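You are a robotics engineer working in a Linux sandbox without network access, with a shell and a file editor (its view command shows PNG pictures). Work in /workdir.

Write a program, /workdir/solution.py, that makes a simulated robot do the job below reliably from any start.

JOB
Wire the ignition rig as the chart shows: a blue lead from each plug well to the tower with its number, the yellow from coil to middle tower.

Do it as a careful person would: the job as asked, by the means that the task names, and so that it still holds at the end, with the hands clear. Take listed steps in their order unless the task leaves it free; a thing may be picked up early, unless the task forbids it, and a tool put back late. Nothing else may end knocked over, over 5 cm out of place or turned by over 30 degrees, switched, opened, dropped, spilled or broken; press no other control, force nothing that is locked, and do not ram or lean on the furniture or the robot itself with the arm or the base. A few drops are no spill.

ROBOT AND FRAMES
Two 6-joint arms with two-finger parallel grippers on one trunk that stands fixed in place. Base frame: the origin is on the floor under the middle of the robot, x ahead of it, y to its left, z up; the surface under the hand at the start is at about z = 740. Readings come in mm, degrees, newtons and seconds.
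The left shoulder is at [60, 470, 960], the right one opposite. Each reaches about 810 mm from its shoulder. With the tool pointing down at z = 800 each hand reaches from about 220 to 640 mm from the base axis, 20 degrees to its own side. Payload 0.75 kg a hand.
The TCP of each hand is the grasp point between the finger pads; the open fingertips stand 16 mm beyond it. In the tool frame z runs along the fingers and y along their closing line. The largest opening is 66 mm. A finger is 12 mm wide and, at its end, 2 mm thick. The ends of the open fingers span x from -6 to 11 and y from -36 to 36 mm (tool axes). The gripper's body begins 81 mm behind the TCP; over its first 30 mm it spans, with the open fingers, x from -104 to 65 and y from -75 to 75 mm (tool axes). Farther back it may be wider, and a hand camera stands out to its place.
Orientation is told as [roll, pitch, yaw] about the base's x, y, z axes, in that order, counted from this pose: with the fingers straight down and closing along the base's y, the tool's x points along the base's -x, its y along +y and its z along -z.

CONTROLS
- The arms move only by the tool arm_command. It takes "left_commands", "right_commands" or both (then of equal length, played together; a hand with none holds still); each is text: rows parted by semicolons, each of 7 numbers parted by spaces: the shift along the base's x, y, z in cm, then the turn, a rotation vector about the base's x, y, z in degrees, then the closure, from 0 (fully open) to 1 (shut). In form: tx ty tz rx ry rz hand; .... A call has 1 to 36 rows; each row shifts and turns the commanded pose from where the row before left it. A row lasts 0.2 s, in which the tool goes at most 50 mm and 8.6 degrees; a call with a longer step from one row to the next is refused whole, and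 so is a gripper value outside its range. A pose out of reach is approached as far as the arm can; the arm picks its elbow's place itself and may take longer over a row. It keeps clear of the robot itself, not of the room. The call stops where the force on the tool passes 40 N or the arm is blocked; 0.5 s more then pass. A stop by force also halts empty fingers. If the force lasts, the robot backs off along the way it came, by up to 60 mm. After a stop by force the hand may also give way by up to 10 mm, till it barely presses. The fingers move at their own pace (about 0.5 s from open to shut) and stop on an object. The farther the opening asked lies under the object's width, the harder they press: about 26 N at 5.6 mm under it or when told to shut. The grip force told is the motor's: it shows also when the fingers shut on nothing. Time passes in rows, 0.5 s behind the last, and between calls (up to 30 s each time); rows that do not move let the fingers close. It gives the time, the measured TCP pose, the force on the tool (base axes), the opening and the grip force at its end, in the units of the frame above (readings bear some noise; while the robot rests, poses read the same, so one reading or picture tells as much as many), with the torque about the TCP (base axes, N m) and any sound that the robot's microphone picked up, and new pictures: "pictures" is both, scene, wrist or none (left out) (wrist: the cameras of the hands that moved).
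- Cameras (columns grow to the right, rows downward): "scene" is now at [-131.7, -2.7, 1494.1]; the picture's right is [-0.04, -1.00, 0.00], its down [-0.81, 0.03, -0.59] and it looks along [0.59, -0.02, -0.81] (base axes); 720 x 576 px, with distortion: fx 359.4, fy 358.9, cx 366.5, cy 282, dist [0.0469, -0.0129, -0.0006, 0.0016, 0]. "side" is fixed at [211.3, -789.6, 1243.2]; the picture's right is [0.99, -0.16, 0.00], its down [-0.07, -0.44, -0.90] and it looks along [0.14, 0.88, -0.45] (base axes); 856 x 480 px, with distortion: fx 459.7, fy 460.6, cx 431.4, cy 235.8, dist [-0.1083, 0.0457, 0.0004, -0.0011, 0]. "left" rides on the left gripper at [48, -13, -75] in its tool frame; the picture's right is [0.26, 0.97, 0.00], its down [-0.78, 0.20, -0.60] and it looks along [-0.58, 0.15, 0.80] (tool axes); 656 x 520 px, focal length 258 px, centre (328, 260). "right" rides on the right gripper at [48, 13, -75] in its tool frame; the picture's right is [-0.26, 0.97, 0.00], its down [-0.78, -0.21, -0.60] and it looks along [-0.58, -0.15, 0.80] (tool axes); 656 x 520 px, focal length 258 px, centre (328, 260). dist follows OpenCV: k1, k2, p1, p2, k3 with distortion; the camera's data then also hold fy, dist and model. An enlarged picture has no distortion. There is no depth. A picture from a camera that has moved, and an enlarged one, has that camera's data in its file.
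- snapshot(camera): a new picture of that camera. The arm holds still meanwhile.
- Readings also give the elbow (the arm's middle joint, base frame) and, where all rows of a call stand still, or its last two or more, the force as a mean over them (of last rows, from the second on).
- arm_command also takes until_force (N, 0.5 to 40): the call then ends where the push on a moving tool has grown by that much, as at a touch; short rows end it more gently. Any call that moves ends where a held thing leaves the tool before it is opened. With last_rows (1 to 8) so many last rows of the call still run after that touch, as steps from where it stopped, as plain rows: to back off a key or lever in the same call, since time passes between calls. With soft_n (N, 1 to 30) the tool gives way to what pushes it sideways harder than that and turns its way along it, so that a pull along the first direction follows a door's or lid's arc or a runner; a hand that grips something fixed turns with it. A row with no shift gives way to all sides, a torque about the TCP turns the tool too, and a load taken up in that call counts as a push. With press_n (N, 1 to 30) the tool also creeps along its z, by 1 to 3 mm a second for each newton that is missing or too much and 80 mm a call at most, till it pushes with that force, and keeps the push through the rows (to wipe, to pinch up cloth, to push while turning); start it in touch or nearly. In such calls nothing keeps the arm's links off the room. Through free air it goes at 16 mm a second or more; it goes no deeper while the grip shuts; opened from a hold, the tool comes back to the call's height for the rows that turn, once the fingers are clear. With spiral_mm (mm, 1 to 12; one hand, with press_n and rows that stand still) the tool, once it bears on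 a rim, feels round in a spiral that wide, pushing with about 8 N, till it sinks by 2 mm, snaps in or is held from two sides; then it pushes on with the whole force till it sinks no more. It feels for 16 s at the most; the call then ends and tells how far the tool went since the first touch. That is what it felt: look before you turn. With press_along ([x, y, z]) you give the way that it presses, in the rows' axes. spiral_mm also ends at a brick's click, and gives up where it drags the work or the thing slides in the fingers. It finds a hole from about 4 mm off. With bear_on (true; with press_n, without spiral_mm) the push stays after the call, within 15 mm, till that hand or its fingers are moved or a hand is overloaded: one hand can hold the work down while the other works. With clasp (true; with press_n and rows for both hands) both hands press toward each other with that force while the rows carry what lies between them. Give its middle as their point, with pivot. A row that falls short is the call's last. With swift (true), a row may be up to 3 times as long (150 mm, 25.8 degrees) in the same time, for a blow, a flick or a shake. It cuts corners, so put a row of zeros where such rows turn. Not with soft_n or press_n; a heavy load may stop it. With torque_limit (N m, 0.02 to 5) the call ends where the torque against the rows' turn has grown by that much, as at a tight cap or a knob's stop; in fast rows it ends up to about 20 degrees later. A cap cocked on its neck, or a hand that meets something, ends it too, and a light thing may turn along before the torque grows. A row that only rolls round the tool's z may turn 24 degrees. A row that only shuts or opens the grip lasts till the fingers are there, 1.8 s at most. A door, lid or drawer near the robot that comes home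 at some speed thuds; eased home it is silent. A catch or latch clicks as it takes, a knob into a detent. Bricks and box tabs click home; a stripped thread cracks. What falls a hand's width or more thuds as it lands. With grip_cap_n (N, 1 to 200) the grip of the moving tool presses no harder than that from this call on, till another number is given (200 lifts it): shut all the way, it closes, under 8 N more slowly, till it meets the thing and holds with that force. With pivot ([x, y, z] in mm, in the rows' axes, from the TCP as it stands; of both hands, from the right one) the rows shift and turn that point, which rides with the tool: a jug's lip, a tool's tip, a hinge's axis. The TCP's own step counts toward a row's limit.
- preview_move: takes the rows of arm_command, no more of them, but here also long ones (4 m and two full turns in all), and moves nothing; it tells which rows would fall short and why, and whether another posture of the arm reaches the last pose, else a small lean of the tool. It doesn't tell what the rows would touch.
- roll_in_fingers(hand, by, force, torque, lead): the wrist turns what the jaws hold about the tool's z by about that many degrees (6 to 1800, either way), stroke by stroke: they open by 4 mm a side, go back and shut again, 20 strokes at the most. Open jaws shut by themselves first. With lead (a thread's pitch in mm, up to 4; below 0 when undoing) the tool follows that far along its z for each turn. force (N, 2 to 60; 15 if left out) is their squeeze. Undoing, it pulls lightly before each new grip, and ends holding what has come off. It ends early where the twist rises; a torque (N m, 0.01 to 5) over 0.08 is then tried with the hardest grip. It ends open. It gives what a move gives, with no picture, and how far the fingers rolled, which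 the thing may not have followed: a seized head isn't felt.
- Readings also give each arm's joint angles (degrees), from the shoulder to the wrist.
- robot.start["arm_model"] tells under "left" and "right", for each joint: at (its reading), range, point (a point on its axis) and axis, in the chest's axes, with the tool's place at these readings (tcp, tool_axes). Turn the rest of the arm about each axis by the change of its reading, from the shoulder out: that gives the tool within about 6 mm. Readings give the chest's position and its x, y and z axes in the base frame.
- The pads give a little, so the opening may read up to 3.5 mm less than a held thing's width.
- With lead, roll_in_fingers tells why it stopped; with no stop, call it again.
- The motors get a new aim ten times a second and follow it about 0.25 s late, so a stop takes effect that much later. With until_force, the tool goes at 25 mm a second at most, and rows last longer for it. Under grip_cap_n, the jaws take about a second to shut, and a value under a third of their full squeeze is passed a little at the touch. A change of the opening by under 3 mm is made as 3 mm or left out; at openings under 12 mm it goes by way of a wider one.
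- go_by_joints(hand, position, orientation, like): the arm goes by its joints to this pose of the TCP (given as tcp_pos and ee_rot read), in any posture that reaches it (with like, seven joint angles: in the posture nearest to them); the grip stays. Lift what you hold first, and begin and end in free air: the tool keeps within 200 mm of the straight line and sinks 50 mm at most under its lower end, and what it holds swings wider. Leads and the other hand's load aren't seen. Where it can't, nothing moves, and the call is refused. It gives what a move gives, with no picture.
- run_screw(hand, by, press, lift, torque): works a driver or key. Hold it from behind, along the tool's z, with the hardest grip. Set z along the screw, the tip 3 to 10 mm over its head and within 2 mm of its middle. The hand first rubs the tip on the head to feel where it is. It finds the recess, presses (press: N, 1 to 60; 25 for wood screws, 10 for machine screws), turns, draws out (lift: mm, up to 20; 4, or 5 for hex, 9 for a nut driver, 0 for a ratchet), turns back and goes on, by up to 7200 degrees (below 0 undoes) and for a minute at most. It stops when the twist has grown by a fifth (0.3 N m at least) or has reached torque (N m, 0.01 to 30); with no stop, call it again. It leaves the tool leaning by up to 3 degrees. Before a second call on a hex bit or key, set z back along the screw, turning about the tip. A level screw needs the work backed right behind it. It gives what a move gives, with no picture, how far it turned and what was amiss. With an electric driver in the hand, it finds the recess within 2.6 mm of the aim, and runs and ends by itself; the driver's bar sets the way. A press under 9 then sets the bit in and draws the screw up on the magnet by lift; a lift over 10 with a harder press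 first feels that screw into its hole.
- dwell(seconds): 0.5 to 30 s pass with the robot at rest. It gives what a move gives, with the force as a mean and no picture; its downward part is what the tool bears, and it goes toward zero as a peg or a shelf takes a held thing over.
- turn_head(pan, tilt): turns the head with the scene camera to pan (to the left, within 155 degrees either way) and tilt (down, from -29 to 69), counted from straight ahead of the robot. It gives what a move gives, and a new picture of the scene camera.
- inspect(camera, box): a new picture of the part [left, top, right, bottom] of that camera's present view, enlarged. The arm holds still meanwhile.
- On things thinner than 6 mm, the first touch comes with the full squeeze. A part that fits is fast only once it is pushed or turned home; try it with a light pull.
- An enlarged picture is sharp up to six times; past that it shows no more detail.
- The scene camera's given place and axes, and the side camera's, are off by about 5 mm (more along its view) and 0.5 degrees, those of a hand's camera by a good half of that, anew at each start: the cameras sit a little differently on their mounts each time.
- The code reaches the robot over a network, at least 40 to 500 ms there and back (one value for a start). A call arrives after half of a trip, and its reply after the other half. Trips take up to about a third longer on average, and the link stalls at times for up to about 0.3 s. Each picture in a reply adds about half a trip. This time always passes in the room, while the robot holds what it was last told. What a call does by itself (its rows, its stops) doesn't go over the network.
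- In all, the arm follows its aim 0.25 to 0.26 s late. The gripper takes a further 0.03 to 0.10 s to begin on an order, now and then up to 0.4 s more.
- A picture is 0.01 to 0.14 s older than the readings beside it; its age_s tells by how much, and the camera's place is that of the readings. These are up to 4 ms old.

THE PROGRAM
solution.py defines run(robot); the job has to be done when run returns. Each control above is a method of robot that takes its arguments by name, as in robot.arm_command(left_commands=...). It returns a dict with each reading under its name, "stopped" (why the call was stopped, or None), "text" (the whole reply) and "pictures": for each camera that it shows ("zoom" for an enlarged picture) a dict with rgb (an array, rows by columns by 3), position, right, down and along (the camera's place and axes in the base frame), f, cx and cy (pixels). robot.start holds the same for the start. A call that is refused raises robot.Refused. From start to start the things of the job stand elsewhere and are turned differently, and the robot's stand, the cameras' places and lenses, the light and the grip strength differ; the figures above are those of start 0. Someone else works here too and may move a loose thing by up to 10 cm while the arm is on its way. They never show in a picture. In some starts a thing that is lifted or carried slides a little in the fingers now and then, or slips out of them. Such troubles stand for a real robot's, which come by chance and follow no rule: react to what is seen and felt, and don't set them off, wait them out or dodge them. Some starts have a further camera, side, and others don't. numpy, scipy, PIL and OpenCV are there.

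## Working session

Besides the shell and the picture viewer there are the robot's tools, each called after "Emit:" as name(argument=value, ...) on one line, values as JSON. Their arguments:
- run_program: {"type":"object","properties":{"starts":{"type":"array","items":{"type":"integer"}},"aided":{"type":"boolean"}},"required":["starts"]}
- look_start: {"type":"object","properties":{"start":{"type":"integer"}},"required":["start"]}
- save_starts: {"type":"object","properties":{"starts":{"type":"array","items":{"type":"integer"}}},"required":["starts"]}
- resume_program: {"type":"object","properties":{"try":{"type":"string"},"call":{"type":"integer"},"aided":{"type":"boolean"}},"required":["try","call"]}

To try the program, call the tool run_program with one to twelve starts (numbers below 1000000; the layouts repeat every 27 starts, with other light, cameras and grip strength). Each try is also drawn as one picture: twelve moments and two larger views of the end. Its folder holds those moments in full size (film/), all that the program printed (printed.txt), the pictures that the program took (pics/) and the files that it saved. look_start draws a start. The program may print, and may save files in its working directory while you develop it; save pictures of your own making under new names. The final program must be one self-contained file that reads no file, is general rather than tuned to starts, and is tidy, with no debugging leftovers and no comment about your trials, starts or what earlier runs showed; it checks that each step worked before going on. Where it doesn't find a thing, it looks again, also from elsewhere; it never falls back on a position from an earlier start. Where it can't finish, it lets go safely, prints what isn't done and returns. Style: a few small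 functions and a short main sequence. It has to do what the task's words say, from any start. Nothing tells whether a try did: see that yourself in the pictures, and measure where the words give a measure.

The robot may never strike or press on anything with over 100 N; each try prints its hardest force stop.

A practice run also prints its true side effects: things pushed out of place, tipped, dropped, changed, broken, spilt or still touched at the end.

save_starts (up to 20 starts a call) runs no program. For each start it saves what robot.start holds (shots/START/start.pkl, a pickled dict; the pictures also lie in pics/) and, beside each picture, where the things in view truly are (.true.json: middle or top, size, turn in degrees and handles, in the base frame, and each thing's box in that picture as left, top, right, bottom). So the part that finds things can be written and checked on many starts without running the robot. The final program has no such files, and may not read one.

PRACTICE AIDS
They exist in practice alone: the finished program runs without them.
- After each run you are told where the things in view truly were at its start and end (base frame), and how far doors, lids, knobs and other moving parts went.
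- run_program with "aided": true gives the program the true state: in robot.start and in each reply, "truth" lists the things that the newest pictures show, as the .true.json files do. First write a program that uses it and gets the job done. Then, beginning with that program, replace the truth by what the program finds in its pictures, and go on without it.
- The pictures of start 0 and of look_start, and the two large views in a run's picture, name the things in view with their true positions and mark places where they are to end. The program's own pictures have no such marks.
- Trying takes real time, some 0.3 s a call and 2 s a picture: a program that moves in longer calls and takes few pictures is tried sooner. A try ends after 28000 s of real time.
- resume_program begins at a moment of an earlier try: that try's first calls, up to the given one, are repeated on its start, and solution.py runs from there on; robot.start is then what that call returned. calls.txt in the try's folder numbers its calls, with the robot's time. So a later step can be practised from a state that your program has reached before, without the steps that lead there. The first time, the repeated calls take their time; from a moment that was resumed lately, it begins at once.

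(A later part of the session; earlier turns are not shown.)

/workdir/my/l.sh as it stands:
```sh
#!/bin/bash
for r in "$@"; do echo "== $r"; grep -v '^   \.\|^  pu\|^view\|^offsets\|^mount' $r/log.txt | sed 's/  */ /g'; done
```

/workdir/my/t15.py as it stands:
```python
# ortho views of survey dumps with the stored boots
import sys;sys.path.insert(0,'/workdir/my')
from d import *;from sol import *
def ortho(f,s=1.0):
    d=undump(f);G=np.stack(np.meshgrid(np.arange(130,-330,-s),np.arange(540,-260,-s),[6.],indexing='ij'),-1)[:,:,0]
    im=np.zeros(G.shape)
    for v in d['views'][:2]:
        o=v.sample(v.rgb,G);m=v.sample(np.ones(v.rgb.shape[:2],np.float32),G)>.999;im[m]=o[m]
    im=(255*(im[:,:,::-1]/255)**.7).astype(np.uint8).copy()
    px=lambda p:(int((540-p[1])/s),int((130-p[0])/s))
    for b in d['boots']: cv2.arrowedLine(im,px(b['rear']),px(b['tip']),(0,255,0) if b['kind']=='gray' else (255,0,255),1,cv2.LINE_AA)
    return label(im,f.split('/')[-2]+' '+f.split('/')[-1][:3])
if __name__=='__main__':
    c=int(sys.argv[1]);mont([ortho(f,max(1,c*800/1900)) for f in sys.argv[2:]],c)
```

Emit:
run_program(starts=[2721,5403,5405,5406,5407,5408,5411,5414,5416,5417,5418,5419])

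```text
start 2721: the program ran to its end; ended at 1040 s after 823 calls; force stops 0; side effects: ign lead4 a on the floor; ign lead4 b on the floor; picture: runs/052_start2721/film.png
truly, at the start (base frame, mm): ignition lead middle [249.0, -27.0, 745.0]; plug boot middle [240.0, 228.0, 749.0], turned -174.0 degrees; tower boot middle [258.0, -277.0, 748.0], turned 1.0 degrees; ignition lead middle [294.0, -83.0, 745.0]; plug boot middle [290.0, 172.0, 749.0], turned -176.0 degrees; tower boot middle [297.0, -332.0, 748.0], turned 0.0 degrees; ignition lead middle [336.0, -120.0, 745.0]; plug boot middle [336.0, 135.0, 749.0], turned -176.0 degrees; tower boot middle [336.0, -370.0, 748.0], turned -1.0 degrees; ignition lead middle [437.0, -138.0, 748.0]; plug boot middle [484.0, 111.0, 749.0], turned 173.0 degrees; tower boot middle [421.0, -386.0, 748.0], turned 0.0 degrees; coil lead middle [430.0, -144.0, 750.0]; tower boot middle [452.0, 24.0, 748.0], turned 176.0 degrees; tower boot middle [399.0, -311.0, 749.0], turned -15.0 degrees; flange nut middle [385.0, 280.0, 746.0], turned -90.0 degrees
truly, at the end (base frame, mm): ignition lead middle [248.0, -27.0, 745.0]; plug boot middle [240.0, 228.0, 750.0], turned 2.0 degrees; tower boot middle [253.0, -277.0, 749.0], turned 0.0 degrees; ignition lead middle [297.0, -82.0, 745.0]; plug boot middle [291.0, 173.0, 750.0], turned -176.0 degrees; tower boot middle [300.0, -332.0, 749.0], turned -178.0 degrees; ignition lead middle [352.0, -169.0, 774.0]; plug boot middle [486.0, -90.0, 802.0], turned -90.0 degrees; tower boot middle [480.0, -251.0, 792.0], turned -94.0 degrees; ignition lead middle [362.0, -71.0, 775.0]; plug boot middle [486.0, 50.0, 802.0], turned 58.0 degrees; tower boot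 middle [480.0, -199.0, 792.0], turned -95.0 degrees; coil lead middle [148.0, -126.0, 110.0]; tower boot middle [65.0, -183.0, 52.0], turned -110.0 degrees; tower boot middle [252.0, -54.0, 23.0], turned 173.0 degrees; camshaft middle [351.0, 529.0, 774.0], turned -90.0 degrees
Setback: a boot sits badly in the fingers.
Setback: the yellow lead is not to be seen.
Setback: the yellow lead is not to be seen.
Setback: the yellow lead is not to be seen.
Setback: the yellow lead is not to be seen.
Setback: the yellow lead is not to be seen.
Setback: the yellow lead is not to be seen.
Setback: the yellow lead is not to be seen.
Setback: the yellow lead is not to be seen.
Setback: the yellow lead is not to be seen.
Setback: the yellow lead is not to be seen.
Setback: the yellow lead is not to be seen.
Setback: the yellow lead is not to be seen.
Setback: the yellow lead is not to be seen.
Setback: the yellow lead is not to be seen.
Setback: the yellow lead is not to be seen.
Setback: the yellow lead is not to be seen.
Setback: the yellow lead is not to be seen.
Setback: the yellow lead is not to be seen.
Setback: the yellow lead is not to be seen.
Setback: the yellow lead is not to be seen.
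Setback: the yellow lead is not to be seen.
Setback: the yellow lead is not to be seen.
Setback: the yellow lead is not to be seen.
Setback: the yellow lead is not to be seen.
Setback: the yellow lead is not to be seen.
Setback: the yellow lead is not to be seen.
Setback: the yellow lead is not to be seen.
Not plugged: well 1, well 3, tower 1, tower 3, tower middle, coil

start 5403: the program ran to its end; ended at 711 s after 617 calls; force stops 0; side effects: none; picture: runs/052_start5403/film.png
truly, at the start (base frame, mm): ignition lead middle [234.0, -16.0, 745.0]; plug boot middle [232.0, 239.0, 749.0], turned -176.0 degrees; tower boot middle [236.0, -265.0, 748.0], turned 0.0 degrees; ignition lead middle [290.0, 10.0, 745.0]; plug boot middle [288.0, 265.0, 749.0], turned -176.0 degrees; tower boot middle [291.0, -239.0, 748.0], turned 0.0 degrees; ignition lead middle [336.0, -2.0, 745.0]; plug boot middle [337.0, 253.0, 749.0], turned -176.0 degrees; tower boot middle [335.0, -251.0, 748.0], turned -1.0 degrees; ignition lead middle [386.0, -31.0, 745.0]; plug boot middle [387.0, 224.0, 749.0], turned -177.0 degrees; tower boot middle [384.0, -280.0, 748.0], turned -1.0 degrees; coil lead middle [460.0, -93.0, 745.0]; tower boot middle [454.0, 76.0, 748.0], turned 2.0 degrees; tower boot middle [466.0, -263.0, 748.0], turned -178.0 degrees; flange nut middle [385.0, 380.0, 746.0], turned -90.0 degrees
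truly, at the end (base frame, mm): ignition lead middle [358.0, -35.0, 808.0]; plug boot middle [486.0, 80.0, 802.0], turned -90.0 degrees; tower boot middle [480.0, -151.0, 844.0], turned -91.0 degrees; ignition lead middle [378.0, 59.0, 802.0]; plug boot middle [486.0, 220.0, 802.0], turned -89.0 degrees; tower boot middle [480.0, -98.0, 844.0], turned -96.0 degrees; ignition lead middle [353.0, -69.0, 774.0]; plug boot middle [486.0, 10.0, 802.0], turned 87.0 degrees; tower boot middle [480.0, -151.0, 792.0], turned 96.0 degrees; ignition lead middle [362.0, 27.0, 775.0]; plug boot middle [486.0, 150.0, 802.0], turned 88.0 degrees; tower boot middle [480.0, -99.0, 792.0], turned -105.0 degrees; coil lead middle [390.0, -185.0, 802.0]; tower boot middle [480.0, -245.0, 802.0], turned 92.0 degrees; tower boot middle [480.0, -125.0, 818.0], turned -94.0 degrees; flange nut middle [385.0, 430.0, 746.0], turned -90.0 degrees
All five leads are plugged in.

start 5405: the program ran to its end; ended at 950 s after 654 calls; force stops 0; side effects: none; picture: runs/052_start5405/film.png
truly, at the start (base frame, mm): ignition lead middle [227.0, -3.0, 745.0]; plug boot middle [227.0, 252.0, 749.0], turned -176.0 degrees; tower boot middle [227.0, -253.0, 748.0], turned -1.0 degrees; ignition lead middle [290.0, 11.0, 745.0]; plug boot middle [297.0, 266.0, 749.0], turned -178.0 degrees; tower boot middle [283.0, -238.0, 748.0], turned -2.0 degrees; ignition lead middle [336.0, -20.0, 745.0]; plug boot middle [336.0, 235.0, 749.0], turned -175.0 degrees; tower boot middle [336.0, -270.0, 748.0], turned 178.0 degrees; ignition lead middle [427.0, 35.0, 745.0]; plug boot middle [463.0, 284.0, 749.0], turned -178.0 degrees; tower boot middle [351.0, -202.0,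 748.0], turned -18.0 degrees; coil lead middle [440.0, 35.0, 751.0]; tower boot middle [374.0, 190.0, 749.0], turned 26.0 degrees; tower boot middle [481.0, -129.0, 748.0], turned -168.0 degrees; flange nut middle [385.0, 380.0, 746.0], turned -90.0 degrees
truly, at the end (base frame, mm): ignition lead middle [358.0, -36.0, 808.0]; plug boot middle [486.0, 80.0, 802.0], turned -88.0 degrees; tower boot middle [480.0, -151.0, 844.0], turned -91.0 degrees; ignition lead middle [378.0, 60.0, 801.0]; plug boot middle [486.0, 220.0, 802.0], turned 91.0 degrees; tower boot middle [480.0, -98.0, 844.0], turned -125.0 degrees; ignition lead middle [352.0, -68.0, 774.0]; plug boot middle [486.0, 10.0, 802.0], turned 84.0 degrees; tower boot middle [480.0, -151.0, 792.0], turned 108.0 degrees; ignition lead middle [362.0, 27.0, 776.0]; plug boot middle [486.0, 150.0, 802.0], turned 89.0 degrees; tower boot middle [480.0, -99.0, 792.0], turned 91.0 degrees; coil lead middle [389.0, -186.0, 807.0]; tower boot middle [480.0, -245.0, 802.0], turned -90.0 degrees; tower boot middle [480.0, -125.0, 818.0], turned -90.0 degrees; flange nut middle [385.0, 430.0, 746.0], turned -90.0 degrees
All five leads are plugged in.

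start 5406: the program ran to its end; ended at 934 s after 654 calls; force stops 0; side effects: none; picture: runs/052_start5406/film.png
truly, at the start (base frame, mm): ignition lead middle [251.0, -33.0, 745.0]; plug boot middle [250.0, 222.0, 749.0], turned -176.0 degrees; tower boot middle [251.0, -283.0, 748.0], turned -1.0 degrees; ignition lead middle [298.0, 6.0, 745.0]; plug boot middle [297.0, 261.0, 749.0], turned -176.0 degrees; tower boot middle [299.0, -244.0, 748.0], turned 0.0 degrees; ignition lead middle [342.0, -36.0, 745.0]; plug boot middle [342.0, 219.0, 749.0], turned -176.0 degrees; tower boot middle [343.0, -285.0, 748.0], turned -1.0 degrees; ignition lead middle [412.0, 0.0, 747.0]; plug boot middle [474.0, 247.0, 749.0], turned 162.0 degrees; tower boot middle [384.0, -247.0, 748.0], turned -2.0 degrees; coil lead middle [408.0, 70.0, 745.0]; tower boot middle [363.0, 232.0, 748.0], turned 12.0 degrees; tower boot middle [476.0, -85.0, 748.0], turned -153.0 degrees; flange nut middle [385.0, 380.0, 746.0], turned -90.0 degrees
truly, at the end (base frame, mm): ignition lead middle [357.0, -37.0, 809.0]; plug boot middle [486.0, 80.0, 802.0], turned -90.0 degrees; tower boot middle [480.0, -151.0, 844.0], turned -93.0 degrees; ignition lead middle [378.0, 59.0, 804.0]; plug boot middle [486.0, 220.0, 802.0], turned 90.0 degrees; tower boot middle [480.0, -99.0, 844.0], turned 91.0 degrees; ignition lead middle [352.0, -69.0, 774.0]; plug boot middle [486.0, 10.0, 802.0], turned -88.0 degrees; tower boot middle [480.0, -151.0, 792.0], turned -95.0 degrees; ignition lead middle [362.0, 26.0, 779.0]; plug boot middle [486.0, 150.0, 802.0], turned 90.0 degrees; tower boot middle [480.0, -99.0, 792.0], turned 89.0 degrees; coil lead middle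 [390.0, -185.0, 802.0]; tower boot middle [480.0, -245.0, 802.0], turned 90.0 degrees; tower boot middle [480.0, -125.0, 818.0], turned 93.0 degrees; flange nut middle [385.0, 430.0, 746.0], turned -90.0 degrees
Setback: a boot sits badly in the fingers.
All five leads are plugged in.

start 5407: the program ran to its end; ended at 974 s after 675 calls; force stops 0; side effects: none; picture: runs/052_start5407/film.png
truly, at the start (base frame, mm): ignition lead middle [253.0, 71.0, 745.0]; plug boot middle [264.0, 325.0, 749.0], turned -179.0 degrees; tower boot middle [243.0, -179.0, 748.0], turned -3.0 degrees; ignition lead middle [288.0, -26.0, 745.0]; plug boot middle [281.0, 229.0, 749.0], turned -175.0 degrees; tower boot middle [294.0, -275.0, 748.0], turned 1.0 degrees; ignition lead middle [337.0, -25.0, 745.0]; plug boot middle [329.0, 230.0, 749.0], turned -176.0 degrees; tower boot middle [345.0, -274.0, 748.0], turned -179.0 degrees; ignition lead middle [398.0, -24.0, 749.0]; plug boot middle [371.0, 229.0, 750.0], turned 1.0 degrees; tower boot middle [446.0, -269.0, 749.0], turned -165.0 degrees; coil lead middle [425.0, 2.0, 745.0]; tower boot middle [471.0, 165.0, 749.0], turned 164.0 degrees; tower boot middle [365.0, -156.0, 749.0], turned -21.0 degrees; flange nut middle [385.0, 380.0, 746.0], turned -90.0 degrees
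truly, at the end (base frame, mm): ignition lead middle [253.0, 71.0, 745.0]; plug boot middle [264.0, 325.0, 749.0], turned 178.0 degrees; tower boot middle [243.0, -179.0, 748.0], turned -2.0 degrees; ignition lead middle [288.0, -26.0, 745.0]; plug boot middle [281.0, 229.0, 749.0], turned -179.0 degrees; tower boot middle [294.0, -275.0, 748.0], turned 1.0 degrees; ignition lead middle [352.0, -69.0, 776.0]; plug boot middle [486.0, 10.0, 802.0], turned -86.0 degrees; tower boot middle [480.0, -151.0, 792.0], turned 82.0 degrees; ignition lead middle [361.0, 27.0, 776.0]; plug boot middle [486.0, 150.0, 802.0], turned -90.0 degrees; tower boot middle [480.0, -99.0, 792.0], turned -91.0 degrees; coil lead middle [316.0, -124.0, 783.0]; tower boot middle [156.0, -120.0, 726.0], turned 24.0 degrees; tower boot middle [480.0, -125.0, 818.0], turned -90.0 degrees; flange nut middle [385.0, 430.0, 746.0], turned -90.0 degrees
Setback: a boot lies out of reach.
Setback: a boot lies out of reach.
Setback: a boot lies out of reach.
Setback: a boot lies out of reach.
Setback: a boot can't be taken.
Setback: a boot can't be taken.
Setback: a boot can't be taken.
Setback: a boot can't be taken.
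Setback: a boot can't be taken.
Setback: a boot can't be taken.
Setback: a boot can't be taken.
Setback: a boot can't be taken.
Setback: a boot can't be taken.
Setback: a boot can't be taken.
Setback: a boot can't be taken.
Setback: a boot can't be taken.
Setback: a boot can't be taken.
Setback: a boot can't be taken.
Setback: a boot can't be taken.
Setback: a boot can't be taken.
Setback: a boot can't be taken.
Setback: a boot can't be taken.
Setback: a boot can't be taken.
Setback: a boot can't be taken.
Setback: a boot can't be taken.
Setback: a boot can't be taken.
Setback: a boot can't be taken.
Not plugged: well 1, well 3, tower 1, tower 3, coil

start 5408: the program ran to its end; ended at 763 s after 637 calls; force stops 0; side effects: none; picture: runs/052_start5408/film.png
truly, at the start (base frame, mm): ignition lead middle [241.0, -19.0, 745.0]; plug boot middle [252.0, 236.0, 749.0], turned -179.0 degrees; tower boot middle [231.0, -268.0, 748.0], turned -3.0 degrees; ignition lead middle [297.0, -64.0, 745.0]; plug boot middle [293.0, 191.0, 749.0], turned -175.0 degrees; tower boot middle [301.0, -314.0, 748.0], turned 0.0 degrees; ignition lead middle [430.0, -26.0, 745.0]; plug boot middle [444.0, 229.0, 749.0], turned -179.0 degrees; tower boot middle [417.0, -275.0, 748.0], turned 179.0 degrees; ignition lead middle [381.0, -1.0, 745.0]; plug boot middle [394.0, 254.0, 749.0], turned -179.0 degrees; tower boot middle [370.0, -250.0, 748.0], turned -3.0 degrees; coil lead middle [439.0, -48.0, 748.0]; tower boot middle [405.0, 118.0, 749.0], turned 12.0 degrees; tower boot middle [452.0, -216.0, 748.0], turned -178.0 degrees; flange nut middle [385.0, 380.0, 746.0], turned -90.0 degrees
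truly, at the end (base frame, mm): ignition lead middle [358.0, -36.0, 807.0]; plug boot middle [486.0, 80.0, 802.0], turned -85.0 degrees; tower boot middle [480.0, -151.0, 844.0], turned -93.0 degrees; ignition lead middle [379.0, 59.0, 801.0]; plug boot middle [486.0, 220.0, 802.0], turned -83.0 degrees; tower boot middle [480.0, -98.0, 844.0], turned 96.0 degrees; ignition lead middle [362.0, 27.0, 776.0]; plug boot middle [486.0, 150.0, 802.0], turned 89.0 degrees; tower boot middle [480.0, -99.0, 792.0], turned 92.0 degrees; ignition lead middle [352.0, -69.0, 774.0]; plug boot middle [486.0, 10.0, 802.0], turned 89.0 degrees; tower boot middle [480.0, -151.0, 792.0], turned 93.0 degrees; coil lead middle [390.0, -185.0, 802.0]; tower boot middle [480.0, -245.0, 802.0], turned 93.0 degrees; tower boot middle [480.0, -125.0, 818.0], turned -102.0 degrees; flange nut middle [385.0, 430.0, 746.0], turned -90.0 degrees
Setback: a boot sits badly in the fingers.
All five leads are plugged in.

start 5411: the program ran to its end; ended at 866 s after 533 calls; force stops 0; side effects: none; picture: runs/052_start5411/film.png
truly, at the start (base frame, mm): ignition lead middle [260.0, 69.0, 745.0]; plug boot middle [250.0, 324.0, 749.0], turned -174.0 degrees; tower boot middle [268.0, -180.0, 748.0], turned 1.0 degrees; ignition lead middle [290.0, -34.0, 745.0]; plug boot middle [296.0, 221.0, 749.0], turned -178.0 degrees; tower boot middle [284.0, -283.0, 748.0], turned -2.0 degrees; ignition lead middle [331.0, -23.0, 745.0]; plug boot middle [331.0, 232.0, 749.0], turned -176.0 degrees; tower boot middle [331.0, -273.0, 748.0], turned -1.0 degrees; ignition lead middle [378.0, 8.0, 745.0]; plug boot middle [373.0, 263.0, 749.0], turned -175.0 degrees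; tower boot middle [383.0, -242.0, 748.0], turned 1.0 degrees; coil lead middle [436.0, 67.0, 745.0]; tower boot middle [440.0, 236.0, 748.0], turned -1.0 degrees; tower boot middle [432.0, -103.0, 748.0], turned 179.0 degrees; flange nut middle [385.0, 380.0, 746.0], turned -90.0 degrees
truly, at the end (base frame, mm): ignition lead middle [358.0, -36.0, 808.0]; plug boot middle [486.0, 80.0, 802.0], turned -91.0 degrees; tower boot middle [480.0, -151.0, 844.0], turned 97.0 degrees; ignition lead middle [378.0, 59.0, 802.0]; plug boot middle [486.0, 220.0, 802.0], turned -51.0 degrees; tower boot middle [480.0, -99.0, 844.0], turned -122.0 degrees; ignition lead middle [352.0, -68.0, 774.0]; plug boot middle [486.0, 10.0, 802.0], turned 63.0 degrees; tower boot middle [480.0, -151.0, 792.0], turned -92.0 degrees; ignition lead middle [362.0, 27.0, 775.0]; plug boot middle [486.0, 150.0, 802.0], turned -36.0 degrees; tower boot middle [480.0, -99.0, 792.0], turned 104.0 degrees; coil lead middle [390.0, -186.0, 802.0]; tower boot middle [480.0, -245.0, 802.0], turned 91.0 degrees; tower boot middle [480.0, -125.0, 818.0], turned -129.0 degrees; flange nut middle [385.0, 430.0, 746.0], turned -90.0 degrees
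All five leads are plugged in.

start 5414: the program ran to its end; ended at 989 s after 665 calls; force stops 0; side effects: none; picture: runs/052_start5414/film.png
truly, at the start (base frame, mm): ignition lead middle [227.0, -53.0, 745.0]; plug boot middle [227.0, 202.0, 749.0], turned -176.0 degrees; tower boot middle [227.0, -302.0, 748.0], turned -1.0 degrees; ignition lead middle [286.0, 28.0, 745.0]; plug boot middle [290.0, 283.0, 749.0], turned -177.0 degrees; tower boot middle [282.0, -221.0, 748.0], turned -1.0 degrees; ignition lead middle [358.0, -85.0, 747.0]; plug boot middle [307.0, 165.0, 749.0], turned 7.0 degrees; tower boot middle [431.0, -323.0, 748.0], turned -158.0 degrees; ignition lead middle [380.0, 35.0, 745.0]; plug boot middle [393.0, 289.0, 749.0], turned -178.0 degrees; tower boot middle [343.0, -211.0, 748.0], turned -9.0 degrees; coil lead middle [432.0, 21.0, 745.0]; tower boot middle [442.0, 191.0, 748.0], turned -3.0 degrees; tower boot middle [427.0, -148.0, 748.0], turned 179.0 degrees; flange nut middle [385.0, 380.0, 746.0], turned -90.0 degrees
truly, at the end (base frame, mm): ignition lead middle [358.0, -35.0, 808.0]; plug boot middle [486.0, 80.0, 802.0], turned -87.0 degrees; tower boot middle [480.0, -151.0, 844.0], turned -93.0 degrees; ignition lead middle [378.0, 60.0, 802.0]; plug boot middle [486.0, 220.0, 802.0], turned 89.0 degrees; tower boot middle [480.0, -99.0, 844.0], turned -103.0 degrees; ignition lead middle [361.0, 27.0, 773.0]; plug boot middle [486.0, 150.0, 802.0], turned -90.0 degrees; tower boot middle [480.0, -99.0, 792.0], turned -91.0 degrees; ignition lead middle [353.0, -69.0, 773.0]; plug boot middle [486.0, 10.0, 802.0], turned -87.0 degrees; tower boot middle [480.0, -151.0, 792.0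], turned 151.0 degrees; coil lead middle [390.0, -185.0, 802.0]; tower boot middle [480.0, -245.0, 802.0], turned 90.0 degrees; tower boot middle [480.0, -125.0, 818.0], turned -92.0 degrees; flange nut middle [385.0, 430.0, 746.0], turned -90.0 degrees
All five leads are plugged in.

start 5416: the program ran to its end; ended at 838 s after 619 calls; force stops 0; side effects: none; picture: runs/052_start5416/film.png
truly, at the start (base frame, mm): ignition lead middle [239.0, -13.0, 745.0]; plug boot middle [230.0, 242.0, 749.0], turned -174.0 degrees; tower boot middle [247.0, -262.0, 748.0], turned 1.0 degrees; ignition lead middle [292.0, 29.0, 745.0]; plug boot middle [283.0, 284.0, 749.0], turned -174.0 degrees; tower boot middle [302.0, -220.0, 748.0], turned 1.0 degrees; ignition lead middle [325.0, -62.0, 745.0]; plug boot middle [339.0, 192.0, 749.0], turned -179.0 degrees; tower boot middle [312.0, -312.0, 748.0], turned -4.0 degrees; ignition lead middle [407.0, 14.0, 745.0]; plug boot middle [457.0, 265.0, 749.0], turned 171.0 degrees; tower boot middle [359.0, -230.0, 748.0], turned -12.0 degrees; coil lead middle [431.0, -71.0, 745.0]; tower boot middle [442.0, 98.0, 748.0], turned -4.0 degrees; tower boot middle [429.0, -241.0, 748.0], turned -179.0 degrees; flange nut middle [385.0, 380.0, 746.0], turned -90.0 degrees
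truly, at the end (base frame, mm): ignition lead middle [358.0, -36.0, 808.0]; plug boot middle [486.0, 80.0, 802.0], turned -92.0 degrees; tower boot middle [480.0, -151.0, 844.0], turned -92.0 degrees; ignition lead middle [378.0, 59.0, 802.0]; plug boot middle [486.0, 220.0, 802.0], turned 90.0 degrees; tower boot middle [480.0, -98.0, 844.0], turned 92.0 degrees; ignition lead middle [352.0, -69.0, 774.0]; plug boot middle [486.0, 10.0, 802.0], turned -90.0 degrees; tower boot middle [480.0, -151.0, 792.0], turned -91.0 degrees; ignition lead middle [362.0, 28.0, 776.0]; plug boot middle [486.0, 150.0, 802.0], turned 89.0 degrees; tower boot middle [480.0, -99.0, 792.0], turned 114.0 degrees; coil lead middle [390.0, -185.0, 802.0]; tower boot middle [480.0, -245.0, 802.0], turned 90.0 degrees; tower boot middle [480.0, -125.0, 818.0], turned -95.0 degrees; flange nut middle [385.0, 430.0, 746.0], turned -90.0 degrees
All five leads are plugged in.

start 5417: the program ran to its end; ended at 675 s after 603 calls; force stops 0; side effects: none; picture: runs/052_start5417/film.png
truly, at the start (base frame, mm): ignition lead middle [242.0, -54.0, 745.0]; plug boot middle [227.0, 200.0, 749.0], turned -172.0 degrees; tower boot middle [253.0, -304.0, 748.0], turned 4.0 degrees; ignition lead middle [299.0, 90.0, 745.0]; plug boot middle [328.0, 343.0, 749.0], turned 177.0 degrees; tower boot middle [260.0, -157.0, 748.0], turned -9.0 degrees; ignition lead middle [279.0, 18.0, 747.0]; plug boot middle [231.0, 268.0, 749.0], turned 12.0 degrees; tower boot middle [316.0, -229.0, 748.0], turned -172.0 degrees; ignition lead middle [411.0, -37.0, 745.0]; plug boot middle [380.0, 216.0, 749.0], turned -169.0 degrees; tower boot middle [445.0, -284.0, 748.0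], turned 7.0 degrees; coil lead middle [390.0, -90.0, 745.0]; tower boot middle [378.0, 79.0, 748.0], turned -175.0 degrees; tower boot middle [401.0, -259.0, 748.0], turned 2.0 degrees; flange nut middle [385.0, 380.0, 746.0], turned -90.0 degrees
truly, at the end (base frame, mm): ignition lead middle [358.0, -35.0, 807.0]; plug boot middle [486.0, 80.0, 802.0], turned -89.0 degrees; tower boot middle [480.0, -151.0, 844.0], turned -91.0 degrees; ignition lead middle [378.0, 59.0, 801.0]; plug boot middle [486.0, 220.0, 802.0], turned -85.0 degrees; tower boot middle [480.0, -98.0, 844.0], turned 96.0 degrees; ignition lead middle [352.0, -69.0, 775.0]; plug boot middle [486.0, 10.0, 802.0], turned -90.0 degrees; tower boot middle [480.0, -151.0, 792.0], turned -89.0 degrees; ignition lead middle [362.0, 27.0, 775.0]; plug boot middle [486.0, 150.0, 802.0], turned 38.0 degrees; tower boot middle [480.0, -99.0, 792.0], turned 92.0 degrees; coil lead middle [390.0, -185.0, 801.0]; tower boot middle [480.0, -245.0, 802.0], turned 88.0 degrees; tower boot middle [480.0, -125.0, 818.0], turned -106.0 degrees; flange nut middle [385.0, 430.0, 746.0], turned -90.0 degrees
All five leads are plugged in.

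start 5418: the program ran to its end; ended at 746 s after 662 calls; force stops 0; side effects: none; picture: runs/052_start5418/film.png
truly, at the start (base frame, mm): ignition lead middle [248.0, 34.0, 745.0]; plug boot middle [245.0, 289.0, 749.0], turned -176.0 degrees; tower boot middle [251.0, -216.0, 748.0], turned 0.0 degrees; ignition lead middle [281.0, -49.0, 745.0]; plug boot middle [284.0, 206.0, 749.0], turned -177.0 degrees; tower boot middle [278.0, -299.0, 748.0], turned -1.0 degrees; ignition lead middle [332.0, 31.0, 745.0]; plug boot middle [323.0, 286.0, 749.0], turned -174.0 degrees; tower boot middle [341.0, -218.0, 748.0], turned 1.0 degrees; ignition lead middle [438.0, -35.0, 745.0]; plug boot middle [464.0, 219.0, 749.0], turned 176.0 degrees; tower boot middle [413.0, -283.0, 748.0], turned -5.0 degrees; coil lead middle [430.0, -18.0, 748.0]; tower boot middle [419.0, 151.0, 748.0], turned 3.0 degrees; tower boot middle [445.0, -187.0, 749.0], turned -159.0 degrees
truly, at the end (base frame, mm): ignition lead middle [358.0, -36.0, 809.0]; plug boot middle [486.0, 80.0, 802.0], turned -89.0 degrees; tower boot middle [480.0, -151.0, 844.0], turned -93.0 degrees; ignition lead middle [378.0, 60.0, 802.0]; plug boot middle [486.0, 220.0, 802.0], turned 87.0 degrees; tower boot middle [480.0, -98.0, 844.0], turned 100.0 degrees; ignition lead middle [352.0, -69.0, 774.0]; plug boot middle [486.0, 10.0, 802.0], turned 89.0 degrees; tower boot middle [480.0, -151.0, 792.0], turned 95.0 degrees; ignition lead middle [361.0, 27.0, 774.0]; plug boot middle [486.0, 150.0, 802.0], turned -90.0 degrees; tower boot middle [480.0, -99.0, 792.0], turned -92.0 degrees; coil lead middle [390.0, -185.0, 802.0]; tower boot middle [480.0, -245.0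, 802.0], turned -90.0 degrees; tower boot middle [480.0, -125.0, 818.0], turned -91.0 degrees; flange nut middle [385.0, 430.0, 746.0], turned -90.0 degrees
All five leads are plugged in.

start 5419: the program ran to its end; ended at 809 s after 676 calls; force stops 0; side effects: none; picture: runs/052_start5419/film.png
truly, at the start (base frame, mm): ignition lead middle [235.0, -20.0, 745.0]; plug boot middle [247.0, 235.0, 749.0], turned -179.0 degrees; tower boot middle [222.0, -269.0, 748.0], turned -4.0 degrees; ignition lead middle [285.0, -9.0, 745.0]; plug boot middle [297.0, 246.0, 749.0], turned -179.0 degrees; tower boot middle [274.0, -258.0, 748.0], turned -3.0 degrees; ignition lead middle [330.0, -22.0, 745.0]; plug boot middle [334.0, 233.0, 749.0], turned -177.0 degrees; tower boot middle [325.0, -271.0, 748.0], turned -2.0 degrees; ignition lead middle [401.0, -59.0, 745.0]; plug boot middle [373.0, 194.0, 749.0], turned -170.0 degrees; tower boot middle [429.0, -307.0, 748.0], turned 6.0 degrees; coil lead middle [463.0, -41.0, 745.0]; tower boot middle [462.0, 129.0, 748.0], turned 1.0 degrees; tower boot middle [465.0, -210.0, 748.0], turned -180.0 degrees; flange nut middle [385.0, 380.0, 746.0], turned -90.0 degrees
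truly, at the end (base frame, mm): ignition lead middle [358.0, -35.0, 808.0]; plug boot middle [486.0, 80.0, 802.0], turned -93.0 degrees; tower boot middle [480.0, -151.0, 844.0], turned -92.0 degrees; ignition lead middle [378.0, 60.0, 802.0]; plug boot middle [486.0, 220.0, 802.0], turned -89.0 degrees; tower boot middle [480.0, -98.0, 844.0], turned -95.0 degrees; ignition lead middle [352.0, -69.0, 774.0]; plug boot middle [486.0, 10.0, 802.0], turned -89.0 degrees; tower boot middle [480.0, -151.0, 792.0], turned -92.0 degrees; ignition lead middle [362.0, 27.0, 775.0]; plug boot middle [486.0, 150.0, 802.0], turned -88.0 degrees; tower boot middle [480.0, -99.0, 792.0], turned -103.0 degrees; coil lead middle [390.0, -185.0, 803.0]; tower boot middle [480.0, -245.0, 802.0], turned 93.0 degrees; tower boot middle [480.0, -125.0, 818.0], turned -93.0 degrees; flange nut middle [385.0, 430.0, 746.0], turned -90.0 degrees
All five leads are plugged in.
```

```bash
cd /workdir && cp -r src src_052; for s in 2721 5407; do echo == $s; awk '/^check 4/{p=1} /^check/{if(p)n++} n==2{exit} p' runs/052_start$s/log.txt | sed 's/  */ /g; s/lag \[[^]]*\]//' | awk '/^held/{h=1} h||!/^ \./' | grep -v '^ push' | cut -c1-170 | head -42; done; grep -h -B1 'sits badly' runs/0{33,37,43,46,47,52}_*/log.txt | grep sight | sed 's/  */ /g' | cut -d' ' -f3- | grep -v 'well 4' | cut -c1-120
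```

```text
== 2721
check 4
survey 35 4 bb(-252,442)90 bg(-192,-103)-88 bg(-239,-48)-89 bb(-201,387)91
TROUBLE the yellow lead is not to be seen
== 5407
check 4
survey 24 2 bb(-230,440)87 yg(-104,-167)-90 bb(-212,343)90 bg(-198,-146)-88 bg(-249,-50)-91 yg(-70,160)76
take 25 right gray [-107.9 -165.3 10.4] off [-3.1 2.1 2.1] yaw -91 pitch 0 q 0.39 [-0.0, -0.32, -0.95]
short [ 0.2 0.2 -0.4]
laden False True [ 32.2 30.5 112.1 -19.7 50.1 136.5]
held [2.9 0.1 9.2] 10.20
 . 457.7 r [-106.1 -211.5 70.5]  F [ 2.8 2.8 -2.3] gap 10.20 
 . 461.9 r [-126.6 -225.9 379.8]  F [-0.5 -0.4 -3.3] gap 10.20 
 . 465.7 r [-130.5 -119. 380.6]  F [4.4 3.9 0.9] gap 10.20 
 . 469.4 r [-99.1 11.1 332.8]  F [-6. -3.8 -3.6] gap 10.20 
 . 471.2 r [-87.5 37.6 245.4]  F [0.7 0.8 1.9] gap 10.20 
 . 473.1 r [-87.4 76.8 165.9]  F [-5.3 -5. -0.9] gap 10.20 
 . 474.8 r [-81.8 69.3 109.4]  F [0.6 1.2 1.3] gap 10.20 
 . 477.2 r [-77.7 19. 99.8]  F [ 5.1 4.8 -1.1] gap 10.20 
 . 479.7 r [-77.2 -0.1 149.3]  F [-0.3 -0.2 -3.3] gap 10.20 
 . 481.6 r [-79.5 -1.2 93. ]  F [0.1 1.3 1.2] gap 10.20 
 . 482.7 r [-63.2 0.2 87. ]  F [-4.4 -3.7 0. ] gap 11.20 
 . 483.7 r [-53.7 0.3 88.2]  F [-4.4 -4.2 0.4] gap 15.20 
 . 484.8 r [-50.3 0.6 89.8]  F [-4.8 -4. -0.4] gap 15.20 
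 . 485.9 r [-47.7 -0.1 89.2]  F [-4.8 -3.5 -0.9] gap 15.20 
 . 487.0 r [-45.1 -0.1 89.8]  F [-5.2 -4.1 -0.6] gap 15.20 
 . 488.0 r [-44.8 -0.5 89.7]  F [-4.9 -3.3 0.1] gap 15.20 
sight 26 tower middle held [ 3.7 -0.4 9.1] tilt 18 dtip [ 0.3 -0.4 -1.5] 0.34 socket [ 0.3 -0.3 -0.5] 0.22 gap 15.20
 . 490.3 r [-73.1 1.3 90.2]  F [ 4. 3.4 -3.1] gap 15.20 
 . 491.4 r [-64.3 -0.9 89.2]  F [-4.3 -3.6 0.7] gap 15.20 
 . 492.4 r [-55.4 -1.2 89.1]  F [-4.6 -3.1 0. ] gap 15.20 
 . 493.5 r [-49.1 0.9 89.5]  F [-5.3 -4.7 0.1] gap 15.20 
 . 494.5 r [-47. 0.7 90.1]  F [-5. -4.1 0.3] gap 15.20 
 . 495.6 r [-44. 0.2 89.5]  F [-4. -3.6 0.3] gap 15.20 
 . 496.8 r [-43. 0.5 90. ]  F [-5. -5.2 0.1] gap 15.20 
sight 27 tower middle held [ 3.6 -0.5 9.2] tilt 18 dtip [-0.1 0. 0.1] 0.32 socket [0.1 0. 0. ] 0.26 gap 15.20
 . 498.8 r [-40.5 -0.5 89.2]  F [-4.3 -5.2 0.5] gap 15.20 
 . 499.9 r [-36.1 1.4 89.2]  F [-5.2 -4.1 -0.3] gap 15.20 
 . 501.0 r [-32.4 0.4 90.1]  F [-4.9 -5.1 -0.8] gap 15.20 
 . 502.1 r [-30.3 0.4 89.6]  F [-5.7 -3.9 0.5] gap 15.20 
 . 503.1 r [-29.7 0.6 89.5]  F [-6.8 -5.3 0.6] gap 15.20 
 . 505.6 r [-24.8 0.3 89.9]  F [-6.1 0.9 -3.4] gap 15.20 
 . 508.0 r [-23.4 -0. 89.8]  F [-14.9 -4.8 -0.9] gap 15.20 
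 . 510.5 r [-22.8 -0.2 89.6]  F [-12.3 -4.4 -0.3] gap 15.20 
 . 513.0 r [-20.9 0.2 89.6]  F [-15.5 -4.5 -1. ] gap 15.20 
 . 515.5 r [-18.3 0.1 89.7]  F [-14.7 -1.8 -1.9] gap 15.20 {'heard': 'snap'}
 . 517.9 r [-17.9 0.5 89.5]  F [-19.5 -4.2 2.8] gap 15.20 
well 3 held [ 3.5 0.8 12.2] tilt 5 dtip [-1.8 0.9 -5.1] 0.40 socket [ 0.4 0.4 -0.9] 0.15 gap 17.30
tower 4 held [ 0.3 -0.7 10.8] tilt 2 dtip [-4.5 -0.6 -9.8] 0.39 socket [-0.2 1. -0.7] 0.14 gap 15.10
tower 1 held [ 2.4 -0.7 10.2] tilt -8 dtip [ -1.4 -0.7 -17.9] 0.36 socket [ 0.6 1.3 -0.5] 0.17 gap 15.40
tower 2 held [ 5.1 -1.3 7.9] tilt 6 dtip [ 1.2 -1.4 -9.1] 0.37 socket [ 0.3 -0.9 0.7] 0.25 gap 15.20
tower 1 held [ 2.5 -1.2 11.2] tilt -3 dtip [ -1.9 -1.4 -13.4] 0.39 socket [-0.3 -1.4 -7.1] 0.25 gap 15.20
tower 4 held [ 3.4 -0.9 11.5] tilt 4 dtip [-1.7 -1. -9.1] 0.41 socket [ 0.8 -1.4 -1.2] 0.21 gap 15.40
tower 4 held [ 1.5 -0.7 11.1] tilt 4 dtip [-4.4 -0.8 -8.3] 0.39 socket [ 0. -0.2 -1.4] 0.19 gap 15.30
tower 4 held [ 2.9 -0.6 11. ] tilt -8 dtip [ -1.9 -0.7 -16.5] 0.36 socket [-0. -2.3 -7.5] 0.26 gap 15.30
tower 2 held [ 2.6 -0.5 5.4] tilt -2 dtip [ -2. -0.8 -16.9] 0.33 socket [ 0.4 3.4 -1.4] 0.15 gap 15.10
well 2 held [-3.8 -1.6 8.9] tilt 23 dtip [-6.6 -1.1 -4.1] 0.16 socket [ 0.6 -0.8 1.4] 0.12 gap 17.20
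well 2 held [-3.5 0. 9.1] tilt 26 dtip [-7.2 -1.2 -2.7] 0.16 socket [ 0.2 -1.1 1.9] 0.13 gap 17.50
tower 2 held [ 4.1 -0.8 10.1] tilt -9 dtip [ -1.8 -0.9 -18.3] 0.39 socket [ 0.8 -2.4 -8.8] 0.41 gap 15.20
tower 2 held [ 2.8 -0.4 8.6] tilt -5 dtip [ -2. -0.6 -16.4] 0.37 socket [ 0.4 2.1 -3.2] 0.22 gap 15.50
well 3 held [ 2.6 0.5 11. ] tilt -4 dtip [ -2.6 0.5 -18.9] 0.31 socket [ 0.4 -0. -2.9] 0.13 gap 17.20
tower 2 held [ 1.1 -0.6 9.3] tilt -2 dtip [ -3.6 -0.6 -14.3] 0.38 socket [ 0.2 3.1 -2.5] 0.22 gap 15.10
```

```bash
cd /workdir && my/l.sh runs/052_start2721 | awk '/^check 0/{p=1} /^survey 36/{exit} p' | grep -v '^laden False\|^short' | cut -c1-200; python my/t15.py 2 $(ls runs/052_start2721/*survey.pkl | awk -F/ '$3>"022" && $3<"036"') 
```

```text
check 0
survey 19 4 bb(-119,337)49 bb(-252,442)90 bg(-192,-103)-87 bg(-148,-114)-63 yg(-216,163)88 bb(-200,387)91 bb(-157,349)87 bg(-240,-47)-90 yg(-213,-167)-89
doubts [[5.9, -1.9, 18.0], [12.9, 17.6, -1.9], [-2.0, 4.7, 13.6], [7.2, 2.3, 18.0]]
crossing 20 [-179.1 -28.3 7. ] 192 192
crossing 21 [-199.8 224.8 7. ] 192 56
take 22 left black [-124.6 336.6 12.2] off [-5.1 -0.6 3.7] yaw 49 pitch -5 q 0.47 [0.17, 0.2, -0.97]
held [ 3. -1.2 9.3] 12.20
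take 23 right gray [-160.1 -105.5 21.5] off [-11.1 9.4 13.2] yaw -67 pitch -15 q 0.23 [0.14, -0.27, -0.95]
held [ 2.8 -0.5 9.6] 10.60
sight 24 tower 2 held [ 2.8 -0.4 8.6] tilt -5 dtip [ -2. -0.6 -16.4] 0.37 socket [ 0.4 2.1 -3.2] 0.22 gap 15.50
TROUBLE a boot sits badly in the fingers
check 0
survey 25 2 bg(-115,-84)-89 yg(-70,191)60 bb(-252,442)90 bg(-158,-141)-91 yg(-218,-104)-115 bg(-239,-48)-89 bb(-200,387)91 bb(-157,349)87 bb(-116,405)83 bg(-192,-103)-88
doubts [[18.0, 18.0, -2.1, 14.4], [7.5, 11.6, 15.1, -0.9], [16.4, -0.4, 18.0, 13.0], [3.5, 15.9, 15.2, 12.0]]
take 26 left black [-120.3 404.2 9.9] off [-3.7 -0.8 1.4] yaw 86 pitch 0 q 0.45 [0.04, 0.32, -0.95]
held [ 2.7 -0.5 9.5] 11.90
take 27 right gray [-117.8 -82.3 10.3] off [-2.3 1.9 2. ] yaw -90 pitch 1 q 0.40 [-0.02, -0.34, -0.94]
held [3.4 1.9 9.7] 11.20
sight 28 tower 2 held [ 3.7 -0.4 8.9] tilt 21 dtip [ 0.4 -0.4 -0.5] 0.35 socket [-0.1 0. 0.1] 0.20 gap 15.50
SNAP 17 [14.5 -0.1 -0.4] [15.8 -0. -1. ]
sight 29 well 2 held [2.2 0.8 7.6] tilt 19 dtip [-0.7 0.6 -2.4] 0.38 socket [ 0.6 0.4 -1.4] 0.18 gap 17.50
SNAP 20 [25.6 -0.4 0.6] [25.8 -0.5 0. ]
check 2
survey 30 2 bb(-252,442)90 bg(-192,-103)-88 bg(-158,-141)-91 bb(-157,349)87 bg(-239,-48)-90 bb(-201,387)91 yg(-221,-123)-96
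doubts [[14.8, 18.0, -1.9], [12.0, -1.7, 18.0], [2.0, 11.1, 16.4]]
take 31 left black [-160.2 348.3 10.4] off [-2.8 -1.3 1.9] yaw 90 pitch 0 q 0.46 [0.02, 0.3, -0.95]
held [2.7 0.1 8.8] 11.90
take 32 right gray [-160.8 -139.9 10.2] off [-2.4 1.7 1.9] yaw -91 pitch 1 q 0.41 [-0.01, -0.34, -0.94]
held [ 2.5 0.4 10.6] 10.60
EVENT 384.8 {'heard': 'thud, thud, thud, thud'}
sight 33 tower 4 held [ 3. -0.5 10.1] tilt 21 dtip [ 0.6 -0.5 -0.2] 0.36 socket [ 0.5 -0.1 0.1] 0.26 gap 15.50
SNAP 17 [14.9 0.4 -0.2] [15.9 -0.1 -1.4]
sight 34 well 4 held [2. 0.8 7.5] tilt 19 dtip [-0.9 0.6 -1.7] 0.34 socket [ 0.6 0.5 -0.1] 0.11 gap 17.50
SNAP 17 [25.1 -0.7 -1.4] [26.6 -0.5 -1.9]
check 4
survey 35 4 bb(-252,442)90 bg(-192,-103)-88 bg(-239,-48)-89 bb(-201,387)91
TROUBLE the yellow lead is not to be seen
check 4
```

View /workdir/my/a.png

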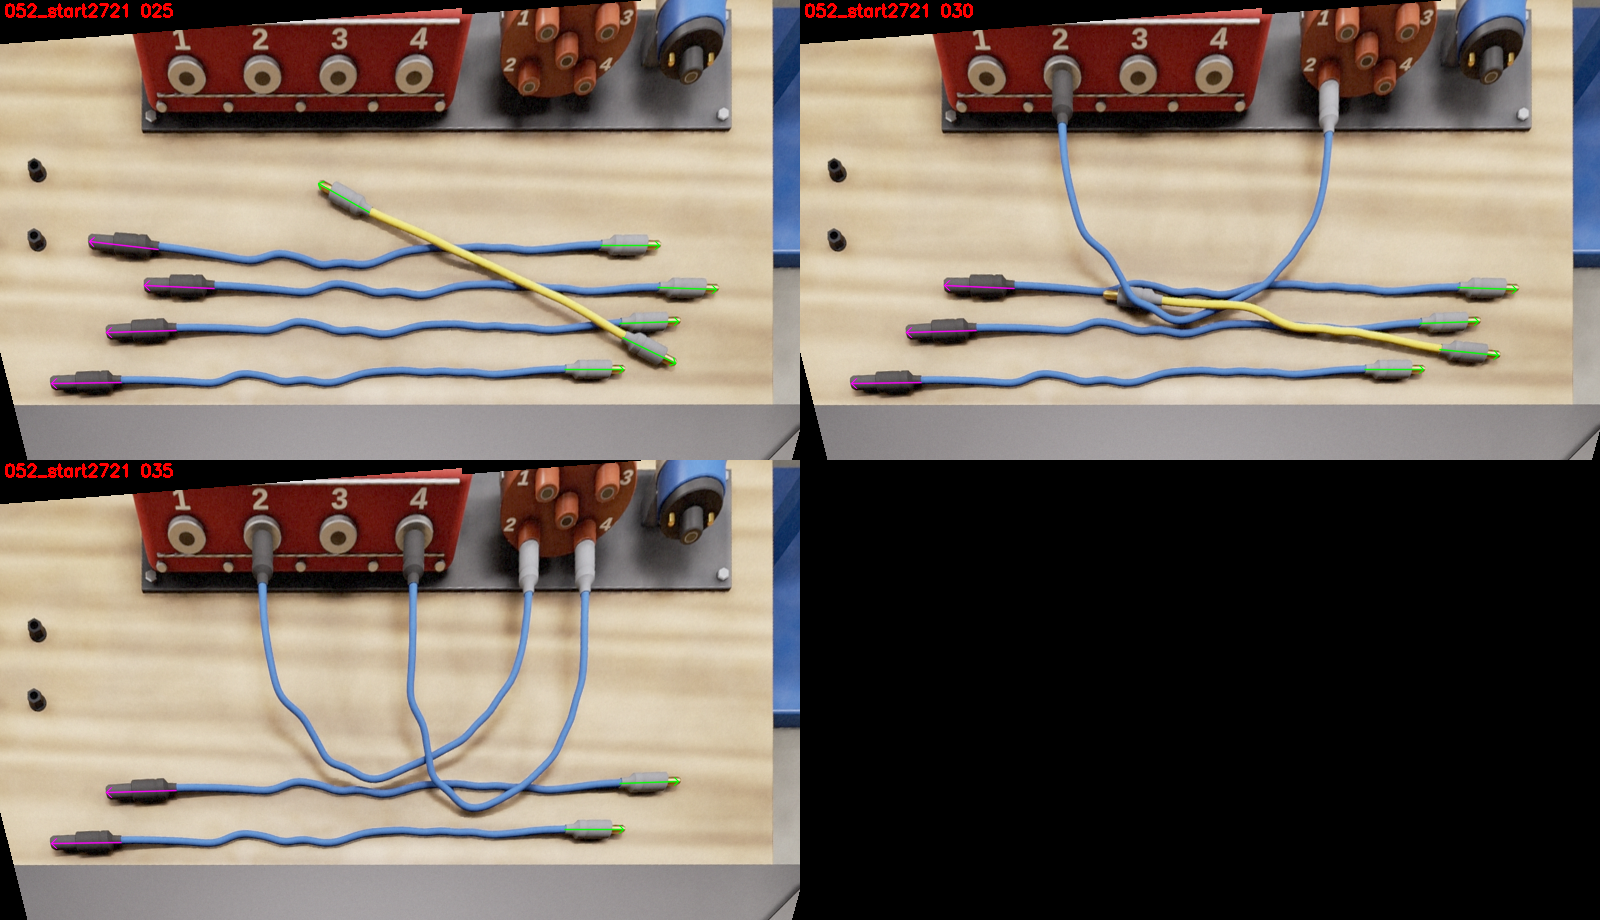

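```bash
cd /workdir && my/l.sh runs/052_start2721 | awk '/^check 0/{exit} 1' | grep -v '^laden False\|^short\|^held' | cut -c1-200; python my/t15.py 2 $(ls runs/052_start2721/*survey.pkl | awk -F/ '$3<"022"') $(ls runs/052_start5407/*survey.pkl | awk -F/ '$3>"024" && $3<"029"')
```

```text
== runs/052_start2721
head [ 480.2 -234.7 740.3] [0. 0. 0.1] 0.44
survey 11 2 bg(-71,-157)-88 bb(-252,442)89 bg(-234,-47)-87 bb(-202,387)88 yg(-91,-82)-104 bb(-157,349)87 yg(-39,243)79 bg(-155,-141)-89 bg(-195,-103)-89
doubts [[18.0, 2.1, 18.0, 14.1], [18.0, 15.3, 10.9, 2.0], [17.2, 18.0, 2.0, 11.5]]
covers 1.00 True
lane [-220. -65. 0.]
take 12 left gray [-44.6 242.2 9.7] off [-5.3 -0.9 1.4] yaw 86 pitch -0 q 0.32 [0.48, -0.16, -0.86]
take 13 right gray [-93.6 -80.1 11.6] off [-2.4 2.5 3.4] yaw -105 pitch -2 q 0.40 [-0.07, -0.28, -0.96]
survey 14 2 bb(-104,332)50 bb(-252,442)90 yg(-213,-65)-90 bg(-151,-112)-56 bg(-193,-104)-89 bb(-157,349)87 bb(-201,387)92 bg(-239,-48)-91 yg(-212,264)86
doubts [[3.0, 5.4, 18.0], [18.0, 14.5, -1.8], [3.9, 6.8, 18.0], [4.8, -1.9, 13.9]]
crossing 15 [-153.6 93.2 7. ] 0 0
covers 0.00 False
tug right (array([-215.8, -165. , 0. ]), -90)
take 16 right gray [-216.6 -63.9 10.6] off [-2.7 1.6 2.1] yaw -90 pitch -1 q 0.39 [-0.0, -0.31, -0.95]
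survey 17 2 bb(-119,337)49 bb(-252,442)90 bg(-192,-103)-88 bg(-148,-114)-63 bb(-201,387)91 bb(-157,349)87 bg(-235,-48)-86 yg(-213,-167)-89 yg(-210,162)85
doubts [[6.5, 2.8, 18.0], [14.0, 18.0, -2.0], [-2.0, 5.2, 14.0], [8.0, 3.5, 18.0]]
crossing 18 [-150.9 107. 7. ] 172 0
covers 0.00 False
```

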